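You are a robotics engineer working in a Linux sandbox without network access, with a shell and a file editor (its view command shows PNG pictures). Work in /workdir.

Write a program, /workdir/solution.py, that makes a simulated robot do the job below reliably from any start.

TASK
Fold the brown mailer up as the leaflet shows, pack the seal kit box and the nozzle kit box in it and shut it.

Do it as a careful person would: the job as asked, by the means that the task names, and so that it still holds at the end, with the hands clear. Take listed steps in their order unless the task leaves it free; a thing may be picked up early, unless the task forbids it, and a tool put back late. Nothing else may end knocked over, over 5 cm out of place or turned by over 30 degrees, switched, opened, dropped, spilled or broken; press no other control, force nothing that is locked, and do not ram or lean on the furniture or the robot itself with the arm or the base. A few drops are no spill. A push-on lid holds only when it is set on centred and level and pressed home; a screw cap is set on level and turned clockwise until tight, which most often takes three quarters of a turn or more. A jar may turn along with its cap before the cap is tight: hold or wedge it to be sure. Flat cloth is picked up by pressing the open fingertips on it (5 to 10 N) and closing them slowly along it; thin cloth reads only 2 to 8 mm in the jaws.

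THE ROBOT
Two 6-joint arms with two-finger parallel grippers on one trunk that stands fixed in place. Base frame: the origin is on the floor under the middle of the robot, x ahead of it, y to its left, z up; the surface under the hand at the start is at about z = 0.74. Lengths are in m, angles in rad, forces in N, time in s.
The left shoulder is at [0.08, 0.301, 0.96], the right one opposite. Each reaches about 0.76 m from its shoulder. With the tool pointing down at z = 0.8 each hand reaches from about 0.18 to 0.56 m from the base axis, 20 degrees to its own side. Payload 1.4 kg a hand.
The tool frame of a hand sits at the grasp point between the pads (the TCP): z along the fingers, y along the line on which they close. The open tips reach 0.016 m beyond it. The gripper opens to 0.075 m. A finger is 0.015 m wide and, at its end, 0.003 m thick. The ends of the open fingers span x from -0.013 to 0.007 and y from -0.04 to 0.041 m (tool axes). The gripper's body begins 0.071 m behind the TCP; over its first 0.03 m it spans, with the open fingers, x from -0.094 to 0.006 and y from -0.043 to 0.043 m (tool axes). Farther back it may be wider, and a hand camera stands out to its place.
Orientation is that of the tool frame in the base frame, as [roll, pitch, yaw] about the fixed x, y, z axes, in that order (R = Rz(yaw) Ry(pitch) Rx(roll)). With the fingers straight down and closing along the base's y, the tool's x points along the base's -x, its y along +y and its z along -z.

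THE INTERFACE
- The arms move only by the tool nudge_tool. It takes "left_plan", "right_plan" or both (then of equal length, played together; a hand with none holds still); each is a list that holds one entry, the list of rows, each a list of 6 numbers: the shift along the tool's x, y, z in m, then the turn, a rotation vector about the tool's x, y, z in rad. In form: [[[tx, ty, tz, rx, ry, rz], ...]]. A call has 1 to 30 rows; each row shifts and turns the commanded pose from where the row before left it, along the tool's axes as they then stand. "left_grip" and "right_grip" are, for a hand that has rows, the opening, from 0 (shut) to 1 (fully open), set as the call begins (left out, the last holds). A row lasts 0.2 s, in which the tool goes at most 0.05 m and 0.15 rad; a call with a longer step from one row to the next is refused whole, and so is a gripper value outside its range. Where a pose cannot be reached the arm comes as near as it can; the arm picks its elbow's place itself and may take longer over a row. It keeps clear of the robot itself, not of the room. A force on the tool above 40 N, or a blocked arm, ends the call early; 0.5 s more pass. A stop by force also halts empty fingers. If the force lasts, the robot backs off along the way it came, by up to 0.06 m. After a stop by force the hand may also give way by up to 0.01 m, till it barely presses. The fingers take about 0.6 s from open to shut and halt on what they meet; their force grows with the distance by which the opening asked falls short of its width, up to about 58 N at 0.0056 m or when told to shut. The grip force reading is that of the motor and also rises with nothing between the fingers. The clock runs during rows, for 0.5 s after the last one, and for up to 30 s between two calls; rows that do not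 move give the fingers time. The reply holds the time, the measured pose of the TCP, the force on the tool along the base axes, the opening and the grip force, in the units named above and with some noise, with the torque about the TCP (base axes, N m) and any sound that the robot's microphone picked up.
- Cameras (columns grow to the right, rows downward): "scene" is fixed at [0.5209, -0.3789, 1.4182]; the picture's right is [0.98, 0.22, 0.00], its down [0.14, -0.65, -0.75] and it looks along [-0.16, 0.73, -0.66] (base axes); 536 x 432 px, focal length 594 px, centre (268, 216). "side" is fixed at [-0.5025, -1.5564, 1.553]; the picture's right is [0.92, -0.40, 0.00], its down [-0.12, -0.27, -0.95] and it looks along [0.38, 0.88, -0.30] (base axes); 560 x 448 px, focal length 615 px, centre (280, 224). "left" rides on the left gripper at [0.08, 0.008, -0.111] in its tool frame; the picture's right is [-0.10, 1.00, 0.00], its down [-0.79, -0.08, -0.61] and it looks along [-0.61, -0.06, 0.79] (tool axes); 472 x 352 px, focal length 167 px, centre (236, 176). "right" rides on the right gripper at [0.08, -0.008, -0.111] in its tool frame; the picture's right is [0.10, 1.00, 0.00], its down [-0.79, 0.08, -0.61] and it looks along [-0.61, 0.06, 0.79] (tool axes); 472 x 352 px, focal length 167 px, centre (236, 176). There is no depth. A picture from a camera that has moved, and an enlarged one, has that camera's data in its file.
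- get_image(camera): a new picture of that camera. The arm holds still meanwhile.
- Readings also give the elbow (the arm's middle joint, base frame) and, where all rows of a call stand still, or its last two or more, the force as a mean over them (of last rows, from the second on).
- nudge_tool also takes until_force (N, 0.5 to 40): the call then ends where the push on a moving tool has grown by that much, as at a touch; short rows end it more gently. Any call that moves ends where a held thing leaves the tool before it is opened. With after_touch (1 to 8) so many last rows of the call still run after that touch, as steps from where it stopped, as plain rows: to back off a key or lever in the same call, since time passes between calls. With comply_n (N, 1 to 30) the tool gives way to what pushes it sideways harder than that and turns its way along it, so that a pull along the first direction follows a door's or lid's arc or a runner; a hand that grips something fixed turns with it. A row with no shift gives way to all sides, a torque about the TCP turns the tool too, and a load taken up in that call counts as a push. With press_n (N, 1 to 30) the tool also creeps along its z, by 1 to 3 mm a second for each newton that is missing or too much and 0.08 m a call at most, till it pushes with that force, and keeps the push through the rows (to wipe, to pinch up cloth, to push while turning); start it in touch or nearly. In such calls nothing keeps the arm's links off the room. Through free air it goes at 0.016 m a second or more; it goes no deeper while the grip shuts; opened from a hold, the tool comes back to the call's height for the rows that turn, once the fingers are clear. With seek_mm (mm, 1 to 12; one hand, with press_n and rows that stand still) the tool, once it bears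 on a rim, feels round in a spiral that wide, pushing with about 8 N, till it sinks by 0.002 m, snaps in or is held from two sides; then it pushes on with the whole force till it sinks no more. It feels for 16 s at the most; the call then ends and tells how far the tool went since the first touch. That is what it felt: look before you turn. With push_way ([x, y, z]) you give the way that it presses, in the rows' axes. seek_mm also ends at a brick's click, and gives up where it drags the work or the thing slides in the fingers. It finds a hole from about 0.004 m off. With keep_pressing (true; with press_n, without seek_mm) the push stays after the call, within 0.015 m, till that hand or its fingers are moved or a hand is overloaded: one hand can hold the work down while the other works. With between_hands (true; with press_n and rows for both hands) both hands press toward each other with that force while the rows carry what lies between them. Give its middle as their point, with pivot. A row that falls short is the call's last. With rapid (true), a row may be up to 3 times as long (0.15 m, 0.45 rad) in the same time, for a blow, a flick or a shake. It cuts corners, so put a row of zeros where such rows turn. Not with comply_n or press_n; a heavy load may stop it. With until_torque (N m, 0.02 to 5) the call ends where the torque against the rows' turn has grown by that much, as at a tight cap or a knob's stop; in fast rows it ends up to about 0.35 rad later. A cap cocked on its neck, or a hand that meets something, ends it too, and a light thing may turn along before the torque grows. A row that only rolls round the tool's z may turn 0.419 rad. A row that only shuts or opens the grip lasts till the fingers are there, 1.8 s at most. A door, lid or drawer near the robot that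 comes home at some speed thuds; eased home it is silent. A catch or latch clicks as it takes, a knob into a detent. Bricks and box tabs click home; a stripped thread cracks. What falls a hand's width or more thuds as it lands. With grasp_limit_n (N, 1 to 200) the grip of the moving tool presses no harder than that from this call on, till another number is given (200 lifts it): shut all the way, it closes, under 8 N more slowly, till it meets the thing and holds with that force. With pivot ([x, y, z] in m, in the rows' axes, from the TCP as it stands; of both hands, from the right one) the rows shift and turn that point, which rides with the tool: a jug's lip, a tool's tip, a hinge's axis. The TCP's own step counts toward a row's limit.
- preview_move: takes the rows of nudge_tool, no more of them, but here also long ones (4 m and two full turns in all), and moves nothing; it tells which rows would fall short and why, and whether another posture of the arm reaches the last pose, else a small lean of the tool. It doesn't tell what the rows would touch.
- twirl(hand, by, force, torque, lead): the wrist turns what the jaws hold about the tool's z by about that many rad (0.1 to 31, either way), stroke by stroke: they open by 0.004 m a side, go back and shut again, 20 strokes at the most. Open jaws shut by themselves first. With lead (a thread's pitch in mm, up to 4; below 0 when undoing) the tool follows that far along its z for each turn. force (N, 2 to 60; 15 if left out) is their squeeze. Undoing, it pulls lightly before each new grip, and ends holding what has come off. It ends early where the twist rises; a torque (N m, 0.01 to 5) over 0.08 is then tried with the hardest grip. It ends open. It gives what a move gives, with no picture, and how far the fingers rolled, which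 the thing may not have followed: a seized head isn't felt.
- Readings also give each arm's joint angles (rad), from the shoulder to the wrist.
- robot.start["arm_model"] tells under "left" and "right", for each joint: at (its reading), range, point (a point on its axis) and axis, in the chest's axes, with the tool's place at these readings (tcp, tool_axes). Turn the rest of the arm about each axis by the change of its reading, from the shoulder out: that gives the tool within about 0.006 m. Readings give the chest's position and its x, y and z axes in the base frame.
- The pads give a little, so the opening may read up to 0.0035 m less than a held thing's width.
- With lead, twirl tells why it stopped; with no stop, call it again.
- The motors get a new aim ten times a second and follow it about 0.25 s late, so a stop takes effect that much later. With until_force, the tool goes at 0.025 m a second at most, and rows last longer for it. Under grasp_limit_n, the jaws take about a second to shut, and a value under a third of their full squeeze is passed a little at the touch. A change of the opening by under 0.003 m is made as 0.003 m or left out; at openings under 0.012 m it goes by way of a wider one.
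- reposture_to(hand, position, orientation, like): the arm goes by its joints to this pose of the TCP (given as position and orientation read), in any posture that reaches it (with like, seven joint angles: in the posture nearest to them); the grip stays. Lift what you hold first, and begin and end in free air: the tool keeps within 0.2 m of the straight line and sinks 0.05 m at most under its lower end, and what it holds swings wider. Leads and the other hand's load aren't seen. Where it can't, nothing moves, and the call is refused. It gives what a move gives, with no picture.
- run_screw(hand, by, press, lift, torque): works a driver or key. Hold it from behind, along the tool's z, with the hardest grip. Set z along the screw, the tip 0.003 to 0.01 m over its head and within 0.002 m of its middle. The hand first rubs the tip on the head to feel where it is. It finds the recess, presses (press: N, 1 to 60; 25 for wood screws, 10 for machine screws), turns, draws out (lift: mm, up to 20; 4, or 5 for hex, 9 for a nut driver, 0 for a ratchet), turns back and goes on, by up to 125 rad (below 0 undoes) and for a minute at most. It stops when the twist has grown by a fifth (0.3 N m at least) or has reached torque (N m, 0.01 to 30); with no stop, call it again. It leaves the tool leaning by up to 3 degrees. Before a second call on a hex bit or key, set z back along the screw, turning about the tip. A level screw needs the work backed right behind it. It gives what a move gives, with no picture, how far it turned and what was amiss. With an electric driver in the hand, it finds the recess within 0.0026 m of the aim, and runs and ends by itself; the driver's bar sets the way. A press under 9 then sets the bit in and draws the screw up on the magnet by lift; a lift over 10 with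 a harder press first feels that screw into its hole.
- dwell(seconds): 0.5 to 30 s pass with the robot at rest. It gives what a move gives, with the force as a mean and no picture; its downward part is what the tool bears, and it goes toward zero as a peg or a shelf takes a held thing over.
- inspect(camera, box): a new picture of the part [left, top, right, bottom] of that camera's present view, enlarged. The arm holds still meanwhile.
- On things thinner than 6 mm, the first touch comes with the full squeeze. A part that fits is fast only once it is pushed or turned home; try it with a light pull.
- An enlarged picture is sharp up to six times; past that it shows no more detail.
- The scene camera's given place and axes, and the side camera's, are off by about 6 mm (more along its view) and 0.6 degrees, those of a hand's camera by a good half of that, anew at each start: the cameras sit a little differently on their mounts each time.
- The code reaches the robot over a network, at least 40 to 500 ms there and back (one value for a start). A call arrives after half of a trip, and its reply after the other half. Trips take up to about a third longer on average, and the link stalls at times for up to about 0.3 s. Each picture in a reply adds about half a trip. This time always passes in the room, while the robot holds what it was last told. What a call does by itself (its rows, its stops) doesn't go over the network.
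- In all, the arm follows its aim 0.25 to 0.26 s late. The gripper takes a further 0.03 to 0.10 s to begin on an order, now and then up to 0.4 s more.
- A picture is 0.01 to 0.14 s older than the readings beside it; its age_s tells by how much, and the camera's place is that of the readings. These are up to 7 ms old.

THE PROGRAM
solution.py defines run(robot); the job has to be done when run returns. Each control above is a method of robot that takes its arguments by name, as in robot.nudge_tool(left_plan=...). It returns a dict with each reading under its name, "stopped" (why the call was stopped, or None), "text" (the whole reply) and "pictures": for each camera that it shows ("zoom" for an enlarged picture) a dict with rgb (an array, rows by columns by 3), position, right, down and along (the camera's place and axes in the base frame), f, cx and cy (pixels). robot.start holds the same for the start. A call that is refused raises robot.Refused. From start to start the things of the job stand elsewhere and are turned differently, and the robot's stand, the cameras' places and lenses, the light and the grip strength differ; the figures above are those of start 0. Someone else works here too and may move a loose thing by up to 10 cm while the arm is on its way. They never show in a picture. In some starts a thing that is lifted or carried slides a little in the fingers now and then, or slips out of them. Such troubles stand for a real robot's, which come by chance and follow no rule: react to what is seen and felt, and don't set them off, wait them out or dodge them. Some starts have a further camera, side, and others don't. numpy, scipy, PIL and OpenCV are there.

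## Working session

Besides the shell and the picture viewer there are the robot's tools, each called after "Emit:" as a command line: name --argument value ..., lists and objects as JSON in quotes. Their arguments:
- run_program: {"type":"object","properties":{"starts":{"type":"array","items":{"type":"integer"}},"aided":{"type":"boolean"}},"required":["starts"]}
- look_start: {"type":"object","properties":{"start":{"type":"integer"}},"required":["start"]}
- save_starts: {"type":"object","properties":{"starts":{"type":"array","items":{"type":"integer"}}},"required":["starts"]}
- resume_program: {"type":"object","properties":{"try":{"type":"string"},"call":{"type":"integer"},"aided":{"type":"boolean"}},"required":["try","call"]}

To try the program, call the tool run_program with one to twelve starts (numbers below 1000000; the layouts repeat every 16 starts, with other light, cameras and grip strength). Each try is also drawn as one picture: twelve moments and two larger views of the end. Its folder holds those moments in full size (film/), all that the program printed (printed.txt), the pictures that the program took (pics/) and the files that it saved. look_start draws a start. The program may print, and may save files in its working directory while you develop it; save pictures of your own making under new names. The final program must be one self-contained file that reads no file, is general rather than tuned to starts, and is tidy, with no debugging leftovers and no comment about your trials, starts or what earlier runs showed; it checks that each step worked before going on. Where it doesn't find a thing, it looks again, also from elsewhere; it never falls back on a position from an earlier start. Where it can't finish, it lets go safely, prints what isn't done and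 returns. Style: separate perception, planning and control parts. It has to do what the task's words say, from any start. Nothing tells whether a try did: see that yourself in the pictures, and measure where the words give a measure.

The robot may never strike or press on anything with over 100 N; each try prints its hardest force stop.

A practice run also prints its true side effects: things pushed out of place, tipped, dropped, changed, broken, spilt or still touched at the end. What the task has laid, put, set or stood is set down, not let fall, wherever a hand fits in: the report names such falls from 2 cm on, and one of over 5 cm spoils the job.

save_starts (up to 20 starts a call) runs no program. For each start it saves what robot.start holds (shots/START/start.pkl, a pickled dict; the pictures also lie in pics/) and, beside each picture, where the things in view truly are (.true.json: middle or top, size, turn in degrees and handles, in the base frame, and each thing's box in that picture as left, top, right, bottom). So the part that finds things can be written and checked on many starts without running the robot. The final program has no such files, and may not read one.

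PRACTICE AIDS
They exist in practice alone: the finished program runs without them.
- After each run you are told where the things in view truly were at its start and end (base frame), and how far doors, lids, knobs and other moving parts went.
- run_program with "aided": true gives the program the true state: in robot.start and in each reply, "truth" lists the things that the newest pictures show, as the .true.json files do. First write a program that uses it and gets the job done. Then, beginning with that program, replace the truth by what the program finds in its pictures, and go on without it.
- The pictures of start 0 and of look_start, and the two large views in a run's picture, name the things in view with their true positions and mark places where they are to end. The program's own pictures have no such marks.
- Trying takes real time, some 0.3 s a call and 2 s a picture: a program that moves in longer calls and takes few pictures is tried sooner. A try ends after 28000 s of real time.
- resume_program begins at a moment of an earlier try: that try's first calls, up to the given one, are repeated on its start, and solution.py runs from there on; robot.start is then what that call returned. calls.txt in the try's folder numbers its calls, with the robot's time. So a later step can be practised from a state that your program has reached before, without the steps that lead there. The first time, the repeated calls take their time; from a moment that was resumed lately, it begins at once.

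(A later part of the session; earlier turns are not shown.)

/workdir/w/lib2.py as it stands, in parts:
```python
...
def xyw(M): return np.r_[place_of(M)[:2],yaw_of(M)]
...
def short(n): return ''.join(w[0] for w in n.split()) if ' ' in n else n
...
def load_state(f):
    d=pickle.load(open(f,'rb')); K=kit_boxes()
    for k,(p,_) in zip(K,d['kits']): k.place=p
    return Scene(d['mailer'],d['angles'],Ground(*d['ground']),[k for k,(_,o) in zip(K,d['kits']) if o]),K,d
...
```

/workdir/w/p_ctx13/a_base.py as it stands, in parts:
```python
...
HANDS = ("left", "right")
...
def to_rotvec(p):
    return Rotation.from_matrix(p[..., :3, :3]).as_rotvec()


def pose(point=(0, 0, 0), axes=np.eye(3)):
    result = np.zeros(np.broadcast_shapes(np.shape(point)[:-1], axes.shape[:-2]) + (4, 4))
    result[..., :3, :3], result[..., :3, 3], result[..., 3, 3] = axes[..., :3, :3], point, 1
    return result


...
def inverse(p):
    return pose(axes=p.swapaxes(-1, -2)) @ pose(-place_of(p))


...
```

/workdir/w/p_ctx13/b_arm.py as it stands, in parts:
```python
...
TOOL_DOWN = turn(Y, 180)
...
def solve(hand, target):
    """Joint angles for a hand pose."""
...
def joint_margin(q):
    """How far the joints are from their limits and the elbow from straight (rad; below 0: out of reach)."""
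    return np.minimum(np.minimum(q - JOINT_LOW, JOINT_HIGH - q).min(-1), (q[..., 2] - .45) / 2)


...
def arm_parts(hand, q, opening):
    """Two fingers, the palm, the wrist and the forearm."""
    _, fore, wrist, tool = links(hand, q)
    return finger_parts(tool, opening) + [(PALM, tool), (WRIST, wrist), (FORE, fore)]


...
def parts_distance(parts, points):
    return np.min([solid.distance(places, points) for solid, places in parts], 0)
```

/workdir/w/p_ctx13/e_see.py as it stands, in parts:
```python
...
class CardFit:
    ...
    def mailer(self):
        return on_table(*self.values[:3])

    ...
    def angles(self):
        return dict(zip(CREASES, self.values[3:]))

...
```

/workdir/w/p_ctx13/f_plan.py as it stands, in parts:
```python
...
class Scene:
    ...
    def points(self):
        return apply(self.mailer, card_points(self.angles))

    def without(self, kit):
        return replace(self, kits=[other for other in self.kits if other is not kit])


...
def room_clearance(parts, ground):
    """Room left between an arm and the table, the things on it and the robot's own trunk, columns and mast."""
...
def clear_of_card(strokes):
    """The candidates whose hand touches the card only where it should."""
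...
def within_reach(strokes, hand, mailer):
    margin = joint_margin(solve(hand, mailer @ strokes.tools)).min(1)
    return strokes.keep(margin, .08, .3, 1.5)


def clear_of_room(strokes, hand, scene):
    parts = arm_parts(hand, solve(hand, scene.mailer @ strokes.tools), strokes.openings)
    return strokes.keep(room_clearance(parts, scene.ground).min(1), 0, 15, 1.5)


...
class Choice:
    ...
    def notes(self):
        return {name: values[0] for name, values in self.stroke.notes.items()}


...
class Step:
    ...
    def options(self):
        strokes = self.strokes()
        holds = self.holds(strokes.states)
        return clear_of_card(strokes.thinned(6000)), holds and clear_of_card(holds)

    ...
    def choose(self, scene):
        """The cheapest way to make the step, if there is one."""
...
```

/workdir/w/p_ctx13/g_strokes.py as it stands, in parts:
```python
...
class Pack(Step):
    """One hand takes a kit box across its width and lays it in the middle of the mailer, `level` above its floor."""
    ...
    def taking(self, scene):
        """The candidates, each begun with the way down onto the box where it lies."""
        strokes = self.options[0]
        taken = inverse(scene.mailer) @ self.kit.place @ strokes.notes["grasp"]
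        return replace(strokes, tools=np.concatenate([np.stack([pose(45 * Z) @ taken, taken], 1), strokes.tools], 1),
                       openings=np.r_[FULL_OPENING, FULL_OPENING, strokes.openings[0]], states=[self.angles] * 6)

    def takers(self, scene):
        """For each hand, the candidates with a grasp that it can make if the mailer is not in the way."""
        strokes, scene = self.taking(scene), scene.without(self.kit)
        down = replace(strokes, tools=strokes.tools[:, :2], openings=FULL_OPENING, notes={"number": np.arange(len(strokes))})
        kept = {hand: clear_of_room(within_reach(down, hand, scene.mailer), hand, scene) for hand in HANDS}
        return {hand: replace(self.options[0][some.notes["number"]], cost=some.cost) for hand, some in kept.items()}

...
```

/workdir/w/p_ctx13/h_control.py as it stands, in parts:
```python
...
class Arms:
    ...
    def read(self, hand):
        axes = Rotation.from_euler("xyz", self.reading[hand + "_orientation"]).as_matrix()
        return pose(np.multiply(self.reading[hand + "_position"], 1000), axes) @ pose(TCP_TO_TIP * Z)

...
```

View /workdir/w/a.png

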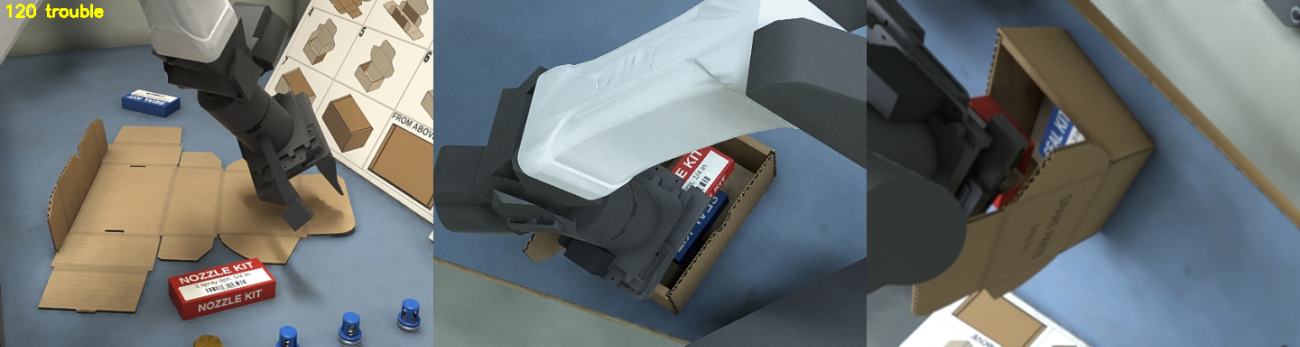

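```bash
cd /workdir && for s in 40 46; do echo == $s; awk '/STEP shutting/{n++} n==1||n==2' runs/080_start$s/log.txt | grep -v "saved\|places" | sed -E 's/ +/ /g; s/\[[0-9]+\] //; s/\[ /[/g; s/\.([] ])/\1/g; s/L err\[[^]]*\] w0.0//; s/R err\[[^]]*\] w0.0//;s/[LR] err//' | tr '\n' '|' | cut -c1-1500; echo; done; grep -A1 "look.*lid=" runs/080_start46/log.txt | tail -5 | cut -c1-150; grep -n "def kit_gone" -A12 p/e_see.py
```

```text
== 40
STEP shutting the lid right 0.2 x=0.0 flip=-1.0 pitch=0.0| [2 -7] [0.9 -0.6 4.7] w41.6 | [6 18] [-0.3 5.9 7.7] w55.4 | [7 36] [0.6 3 4.9] w55.4 | [8 55] [2.1 1.6 -0.4] w55.4 | [11 72] [2.1 1.5 4.3] w55.4 | [14 88] [3.5 -0.8 2.9] w55.4 | [17 103] [3.3 -5.6 -0.3] w55.6 | [20 114] [3.4 -8.2 0.1] w45.8 | [25 122] [2.6 -8 1.8] w39.8 | [35 122] [2.7 -14.4 -6.3] w39.8 | [45 122] [2.8 -14.4 -11.6] w39.8 | ! 943 stopped in row 4 (right hand): the held thing left the tool; the commanded pose is now the measured one| [55 122] [4.3 -19.9 -16.3] w39.5 | [63 122] [4.6 -19.5 -19.8] w39.5 | [68 118] [5.1 -19.1 -19.1] w42.4 | [70 101] [5.3 -19.3 -15.4] w42.4 | [72 100] [6.1 -17.7 -13.3] w48.6 | [75 98] [4.6 -14.3 -11.2] w54.6 | [79 96] [4.4 -11.3 -10.5] w62.4 | [85 92] [3.1 -6.2 -5.7] w69.4 | [92 88] [3.1 -6 0.7] w69.4 | look60 t=1854 ag=0.88/577 dM=[-0.1 7.6 -0.1] lid=56 tuck=31 ERR [-0.1 -0.9 0.1] |STEP shutting the lid right 1.1 x=0.0 flip=1.0 pitch=0.0| [56 31]  [-1.3 0.5 2.4] w40.6 | [56 80]  [-1.3 2.5 1.5] w68.6 | [46 95]  [-1.5 8.7 6.2] w59.8 | [38 110]  [-0.8 21.5 7.4] w48.6 | [35 122]  [2.9 10 -1.1] w40.6 | [35 122]  [6.8 -6.4 -13.5] w40.6 | [45 122]  [6.9 -14.4 -18.5] w40.6 | [55 122]  [7.6 -21.3 -21.2] w40.6 | [63 122]  [8 -24.7 -23.9] w40.6 | [68 118]  [8.2 -23.4 -20.8] w40.8 | [70 101]  [9.8 -24.7 -19.5] w43.7 | [72 100]  [9.8 -23 -16.7] w47.6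 | [75 98]  [9.1 -19.4 -14.3] w53.8 | [79 96]  [9 -16.8 -10.3] w61.6 | [85 92]  [8.7 -13.8 -5 ] w69.4 | [92 88]  [8.1 -13.2 1.2] w69.4 | lo

== 46
STEP shutting the lid right 0.1 x=0.0 flip=-1.0 pitch=0.0| [2 1] [-1.5 -1.4 1.8] w53.4 | [6 18] [-3.6 3.3 6 ] w56.1 | [7 36] [-1.2 0.4 2.8] w56.1 | [8 55] [-0.2 -2 0.3] w56.1 | [11 72] [-0.1 -0.8 0.4] w56.1 | [14 88] [0.9 -3.5 -2.1] w56.4 | [17 103] [1.1 -4.3 -2.1] w53.4 | [20 114] [0.7 -6 -3.3] w45.3 | [25 122] [-0.3 -5.9 1.5] w40.8 | [35 122] [0.8 -9.9 -1.7] w40.8 | [45 122] [0.5 -10.7 -5.2] w40.5 | [55 122] [0.6 -9.5 -2.3] w39.9 | [63 122] [0.6 -10.2 -5.2] w39.3 | [68 118] [-0 -9.8 -5.9] w42.3 | [70 101] [0.7 -10.7 -10.3] w42.3 | [72 100] [3.1 -11 -9.8] w48.6 | [75 98] [3.3 -9.1 -8.4] w54.6 | [79 96] [3.3 -7.5 -8.4] w61.5 | [85 92] [2.9 -3.5 -6.7] w69.6 | [92 88] [2.6 -3.4 -5.3] w69.6 | look40 t=1521 ag=0.87/550 dM=[0.8 -2.8 0.2] lid=85 tuck=88 lw=90 rw=90 ERR [0.1 -1.3 0 ] lw-7| look41 t=1523 ag=0.97/624 dM=[0.1 0.4 0.1] tuck=91 lw=95 rw=96 ERR [0.2 -0.9 0.2] |STEP shutting the lid right 3.3 x=0.0 flip=-1.0 pitch=10.0| [85 91]  [-0.6 -3.4 1.4] w9.0 | [46 95]  [-1.4 9.3 -1.9] w60.0 | [38 110]  [-2.6 16.2 1.8] w48.0 | [35 122]  [3.4 1 -6 ] w40.2 | [35 122]  [10.1 -12.7 -11.6] w40.2 | [45 122]  [10.2 -14.8 -15.5] w40.2 | [55 122]  [9.9 -14.8 -15.2] w40.2 | [63 122]  [9.1 -14.5 -12.5] w40.2 | [68 118]  [9.1 -12.2 -6.3] w39.9 | [70 101]  [15.1 -20.5 -18.6] w44.1 | [72 100]  [14 -20.1 -14.8] w48.0 | [75 98]  [12.7 -18.9 -13.5] w54.0 | [79 96]  [12.6 -18.5 -12.7] w62.1 | [85 92]  [12.4 -13.5 -11.2] w69.9 | [92 88]  [12.5 -13.1 -4.8] w69.9 | look42 t=1565 ag=0.92/625 dM=[-0.2 -0.

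   look39 [674] t=1469 ag=0.91/694 dM=[ 0.  -1.5  0.2] lid=2 rw=96 ERR [ 0.2  0.4 -0.3] 
   saved 22 call 674
--
   look40 [706] t=1521 ag=0.87/550 dM=[ 0.8 -2.8  0.2] lid=85 tuck=88 lw=90 rw=90 ERR [ 0.1 -1.3  0. ] lw-7
   look41 [709] t=1523 ag=0.97/624 dM=[0.1 0.4 0.1] tuck=91 lw=95 rw=96 ERR [ 0.2 -0.9  0.2] 
374:def kit_gone(kit, views):
375-    """Whether a picture shows the bare table where the box should be."""
376-    solids = apply(kit.place, kit.corners * .8)[None]
377-    return any(view.covered(view.table.astype(np.float32), solids, view.camera) > 500 for view in views)
378-
379-
380-def bare_table(views, blank, kits, cell):
381-    """Maps of where the pictures show the bare table, of that with the blank and the boxes, and of how high things may be."""
382-    cells, boxes = map_cells(cell / 4), np.reshape([apply(kit.place, kit.corners * (1.1, 1.2, 1.1)) for kit in kits], (-1, 8, 3))
383-    votes = sum(view.from_above(np.maximum(view.table, .5 * view.silhouette(boxes)), cells) for view in views)
384-    on_blank = (cells - place_of(blank)[:2]) @ blank[:2, :2] + len(BLANK) // 2
385-    covered = View.sample(cv2.dilate(BLANK, np.ones((13, 13))), on_blank[..., ::-1], 0) > 0
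386-    for kit in kits:
```

```bash
cd /workdir
cat > w/t_b.py <<'E'
exec(open('/workdir/w/lib2.py').read())
sc,K,d=load_state(sorted(glob.glob('runs/080_start36/*.st'))[-1]); p=Pack(K[0],0,angles=sc.angles)
print(xyw(sc.mailer),xyw(K[0].place),len(p.options[0]),np.unique(np.round(p.options[0].cost,1)))
for h,t in p.takers(sc).items(): print(h,len(t),t.cost, [np.round(to_rotvec(g@inverse(pose(axes=TOOL_DOWN)) if 0 else g),1) for g in t.notes['grasp']][:0])
st=p.taking(sc); print(len(st)); st=clear_of_card(st); print(len(st)); s=sc.without(K[0])
for h in HANDS:
    a=within_reach(st,h,sc.mailer); b=clear_of_room(a,h,s) if a else a; print(h,len(a),len(b))
    print(np.round(joint_margin(solve(h,sc.mailer@st.tools)),2)[np.argsort(-joint_margin(solve(h,sc.mailer@st.tools))[:,:2].min(1))[:4]])
    if a: print(room_clearance(arm_parts(h,solve(h,sc.mailer@a.tools),a.openings),s.ground)[:4])
E
python3 w/t_b.py 2>&1 | tail -22; sed -n 1,22p p/b_arm.py | cut -c1-170; grep -n "def covered" -A12 p/e_see.py; grep -n "def silhouette" -A10 p/e_see.py;  grep -n "def apart" -A5 p/a_base.py
```

```text
[362.63 223.58 -89.25] [575.29 566.37  -2.  ] 40 [1.8 1.9 2.  2.1 2.3 2.5 2.8 2.9 3.  3.5]
left 6 [3.53 3.53 2.98 2.91 2.94 2.63] []
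right 0 [] []
40
40
left 3 3
[[ 0.4   0.42  0.47  0.47  0.47  0.47]
 [ 0.4   0.42 -0.15 -0.13 -0.13 -0.15]
 [ 0.32  0.35  0.54  0.54  0.54  0.54]
 [ 0.32  0.35 -0.07 -0.06 -0.06 -0.07]]
[[ 76.22  31.22 114.22  34.22  34.22 114.22]
 [ 89.23  44.23 127.23  47.23  47.23 127.23]
 [101.92  56.92 133.    59.92  59.92 129.  ]]
right 0 0
[[-0.1  -0.1  -0.72 -0.71 -0.71 -0.72]
 [-0.1  -0.1   0.29  0.31  0.31  0.29]
 [-0.1  -0.1  -0.69 -0.68 -0.68 -0.69]
 [-0.1  -0.1   0.18  0.22  0.22  0.18]]
# ======================================================================================
# Geometry: the arms
# ======================================================================================

SHOULDER = {"left": vec(60, 300, 960), "right": vec(60, -300, 960)}
MIRROR = {"left": -1, "right": 1}
UPPER_ARM, FOREARM, WRIST_DROP = 264.0, vec(245, 0, 60), 74.0
TCP_TO_TIP = 16.0
TIP_TO_WRIST = vec(-44, 0, -166.3 - TCP_TO_TIP)
TOOL_DOWN = turn(Y, 180)
JOINT_LOW = vec(-2.583, -1.535, .035, -1.535, .035, -2.059)
JOINT_HIGH = vec(3.019, 2.059, 3.054, 1.535, 3.106, 2.059)
JOINT_STIFFNESS = vec(80, 80, 80, 10, 10, 10) * 1000      # N mm / rad
FULL_OPENING = 75.0
TIP_HALF_WIDTH, TIP_THICKNESS = 6.0, 2.3


def links(hand, q, stretch=(0, 0)):
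    """Poses of the upper arm, the forearm, the wrist and the hand at joint angles q."""
    s, q = MIRROR[hand], np.moveaxis(q, -1, 0)
    upper = pose(SHOULDER[hand]) @ rotation(Z, s * q[0]) @ pose(20 * X) @ rotation(Y, q[1])
    fore = upper @ pose((UPPER_ARM + stretch[0]) * Z) @ rotation(Y, q[2] - np.pi / 2)
48:    def covered(self, image, solids, camera):
49-        """The image summed over the silhouette of convex solids, in mm^2."""
50-        mask = self.silhouette(solids, camera)
51-        return cv2.mean(image, mask)[0] * cv2.countNonZero(mask) * (apply(inverse(camera), solids[0].mean(0))[2] / self.f) ** 2
52-
53-
54-def map_cells(cell, low=(-200, -900), high=(1100, 900)):
55-    """The middles of the cells of a map of the table's plane."""
56-    return np.stack(np.meshgrid(*(np.arange(a + cell / 2, b, cell) for a, b in zip(low, high)), indexing="ij"), -1)
57-
58-
59-def match_outline(evidence, cells, outline_at, yaws):
60-    """The pose at which an outline holds the most evidence and has the least round it, and its score (1 at best)."""
41:    def silhouette(self, solids, camera=None):
42-        """The pixels covered by convex solids, given by their corners."""
43-        mask = np.zeros(self.light.shape, np.uint8)
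44-        for corners in np.rint(np.clip(self.pixels(solids, camera), -2e3, 2e3) * 16).astype(np.int32):
45-            cv2.fillConvexPoly(mask, cv2.convexHull(corners), 1, shift=4)
46-        return mask
47-
48-    def covered(self, image, solids, camera):
49-        """The image summed over the silhouette of convex solids, in mm^2."""
50-        mask = self.silhouette(solids, camera)
51-        return cv2.mean(image, mask)[0] * cv2.countNonZero(mask) * (apply(inverse(camera), solids[0].mean(0))[2] / self.f) ** 2
110:def apart(a, b):
111-    """Distance and angle between two poses."""
112-    cosine = ((a * b)[..., :3, :3].sum((-1, -2)) - 1) / 2
113-    return np.linalg.norm(place_of(a - b), axis=-1), np.degrees(np.arccos(np.clip(cosine, -1, 1)))
114-
115-
```

```bash
cd /workdir && cat > w/t_b.py <<'E'
exec(open('/workdir/w/lib2.py').read())
f=sorted(glob.glob('runs/080_start36/*.st'))[-1]; print(f)
sc,K,d=load_state(f); p=Pack(K[0],0,angles=sc.angles); print({short(k):round(v) for k,v in sc.angles.items()})
c=p.choose(sc); print(c and c.cost)
st=clear_of_card(p.taking(sc)); a=within_reach(st,'left',sc.mailer)
for n,state in enumerate(a.states):
    parts=arm_parts('left',solve('left',sc.mailer@a.tools[:,n]),0.); print(parts_distance(parts[3:4],sc.points()),parts_distance(parts[4:],sc.points()))
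print(np.round([to_rotvec(t@pose(axes=TOOL_DOWN.T)) for t in a.tools[:,3]],2))
E
python3 w/t_b.py 2>&1 | tail -22
```

```text
runs/080_start36/17.st
{'front': 90, 'back': 90, 'lid': 2, 'tuck': 1, 'lfe': 90, 'lbe': 90, 'lw': 0, 'lo': 90, 'lt': 90, 'li': 90, 'rfe': 90, 'rbe': 90, 'rw': 0, 'ro': 90, 'rt': 90, 'ri': 90}
None
[76. 76. 76.] [76. 76. 76.]
[76. 76. 76.] [76. 76. 76.]
[16.49 19.97 23.97] [76. 76. 76.]
[-17.13 -21.   -21.  ] [48.48 56.48 64.44]
[-17.13 -21.   -21.  ] [48.48 56.48 64.44]
[16.49 19.97 23.97] [76. 76. 76.]
[[ 0.   -0.7   0.  ]
 [ 0.   -0.61  0.  ]
 [ 0.   -0.52  0.  ]]
```

```bash
cd /workdir && awk '/STEP rolling in the right/{n++} n>=1&&n<=5' runs/080_start40/log.txt | grep -E "look|places|MOVE|STEP" | head -14 | cut -c1-170; awk '/STEP rolling in the left/{n++} n==1' runs/080_start46/log.txt | grep -E "look|STEP|TROUBLE|trouble" | head -6 | cut -c1-190; grep -n "def locked" -A6 p/e_see.py; sed -n 205,216p p/f_plan.py; grep -n "class Trouble" -A3 p/a_base.py; grep -n "def joint_axes" -A8 p/b_arm.py; grep -n "def apply" -A5 p/a_base.py; grep -n "def panel_poses" -A12 p/c_mailer.py
```

```text
STEP rolling in the right side wall right 3.4 y=-9.0 flip=1.0 pitch=-25.0
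   look26 [504] t=1124 ag=0.89/731 dM=[ 5.5 -2.7 -0.5] rfe=90 rbe=90 ro=90 rt=90 ri=67 ERR [-0.2 -0.2  0.2] rt+10 ri-32
STEP rolling in the right side wall right 3.3 y=-3.0 flip=1.0 pitch=-30.0
   look27 [553] t=1212 ag=0.86/705 dM=[ 4.3 -2.5 -2.1] ri=72 ERR [-0.3  0.5  0.1] ri-20
   look28 [556] t=1215 ag=0.86/705 dM=[-0.  0.  0.]  ERR [-0.4  0.6  0.1] ri-22
STEP rolling in the right side wall right 3.3 y=-3.0 flip=1.0 pitch=-30.0
   look29 [605] t=1290 ag=0.82/726 dM=[ 5.5 -2.  -0.9]  ERR [-0.1  0.4 -0.1] ri-17
   look30 [608] t=1292 ag=0.82/725 dM=[ 0.1  0.  -0. ]  ERR [-0.   0.4 -0.1] ri-18
STEP rolling in the right side wall right 3.8 y=-3.0 flip=1.0 pitch=-30.0
   look31 [657] t=1365 ag=0.86/766 dM=[-0.6 -0.1 -0.8] ri=75 ERR [-0.2  0.4  0.2] ri-12
   look32 [660] t=1368 ag=0.86/762 dM=[ 0. -0.  0.]  ERR [-0.2  0.3  0.2] ri-12
STEP rolling in the right side wall right 4.0 y=-12.0 flip=1.0 pitch=-25.0
   look33 [709] t=1439 ag=0.84/722 dM=[ 4.6 -4.1 -1. ]  ERR [-0.3  0.2  0.4] ri-14
   look34 [712] t=1442 ag=0.84/735 dM=[-0. -0.  0.]  ERR [-0.3  0.2  0.4] ri-12
STEP rolling in the left side wall left 2.9 y=-12.0 flip=-1.0 pitch=-25.0
TROUBLE a move ended early: stopped in row 2 (left hand): the force on the tool passed its limit at 40 N (the readings are from after the stop); the commanded pose is now the measured one
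   [423] trouble L err[0. 0. 0.] w20.4 R err[0. 0. 0.] w21.6 dM=[-4.7 -5.3 -2.8] lfe=89 lbe=89 lo=90 lt=80 li=99 rbe=91
   look20 [430] t=995 ag=0.94/738 dM=[-15.3 -26.7  -1.8] lfe=90 lbe=90 lo=90 lt=90 li=83 ERR [ 0.8 -0.1 -0.2] lt+9
STEP locking the left side wall right 0.1 at=[2.6 2.3 0. ]
   look21 [443] t=1014 ag=0.94/768 dM=[-0.2 -0.1 -0. ] li=90 ERR [ 0.6 -0.2 -0.2] 
248:def locked(angles):
249-    """The creases that rolled side walls hold square."""
250-    sums = {side: sum(angles[f"{side} {name}"] for name in ("outer", "top", "inner")) for side in SIDES}
251-    rolled = [side for side in SIDES if angles[side + " outer"] > 80 and sums[side] > 255]
252-    return [name for name in CREASES if "wing" not in name and name.split()[0] in rolled + ["front", "back"] * (len(rolled) // 2)]
253-
254-
    `states` are the crease angles at each station. The fingertips may touch the panels in `touched`,
    and the whole fingers those in `held`.
    """
    tools: np.ndarray
    openings: np.ndarray
    states: list
    cost: np.ndarray
    touched: tuple = ()
    held: tuple = ()
    notes: dict = field(default_factory=dict)

    def __post_init__(self):
25:class Trouble(Exception):
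26-    """A step of the job cannot be done or did not work."""
27-
28-
52:def joint_axes(hand, q):
53-    """Directions of the six joint axes, a point on each, and the hand's pose."""
54-    s = MIRROR[hand]
55-    upper, fore, wrist, tool = links(hand, q)
56-    side = upper[:3, 1]
57-    axes = np.array([s * Z, side, side, side, -s * wrist[:3, 0], s * tool[:3, 2]])
58-    points = np.array([SHOULDER[hand], place_of(upper), place_of(fore), apply(fore, FOREARM), place_of(wrist), place_of(wrist)])
59-    return axes, points, tool
60-
93:def apply(p, points):
94-    points = np.asarray(points)
95-    return points @ p[..., :3, :3].swapaxes(-1, -2) + (place_of(p) if points.ndim == 1 else p[..., None, :3, 3])
96-
97-
98-def on_table(x, y, yaw):
75:def panel_poses(angles):
76-    """Where each panel of the flat blank has gone at these crease angles, in the mailer's frame.
77-
78-    An entry "place" among the angles moves the whole mailer.
79-    """
80-    poses = {"floor": angles.get("place", np.eye(4))}
81-    for name, panel in PANELS.items():
82-        if panel.parent:
83-            angle = angles.get(name, 0)
84-            poses[name] = poses[panel.parent] @ panel.fold(angle) if angle else poses[panel.parent]
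85-    return poses
86-
87-
```

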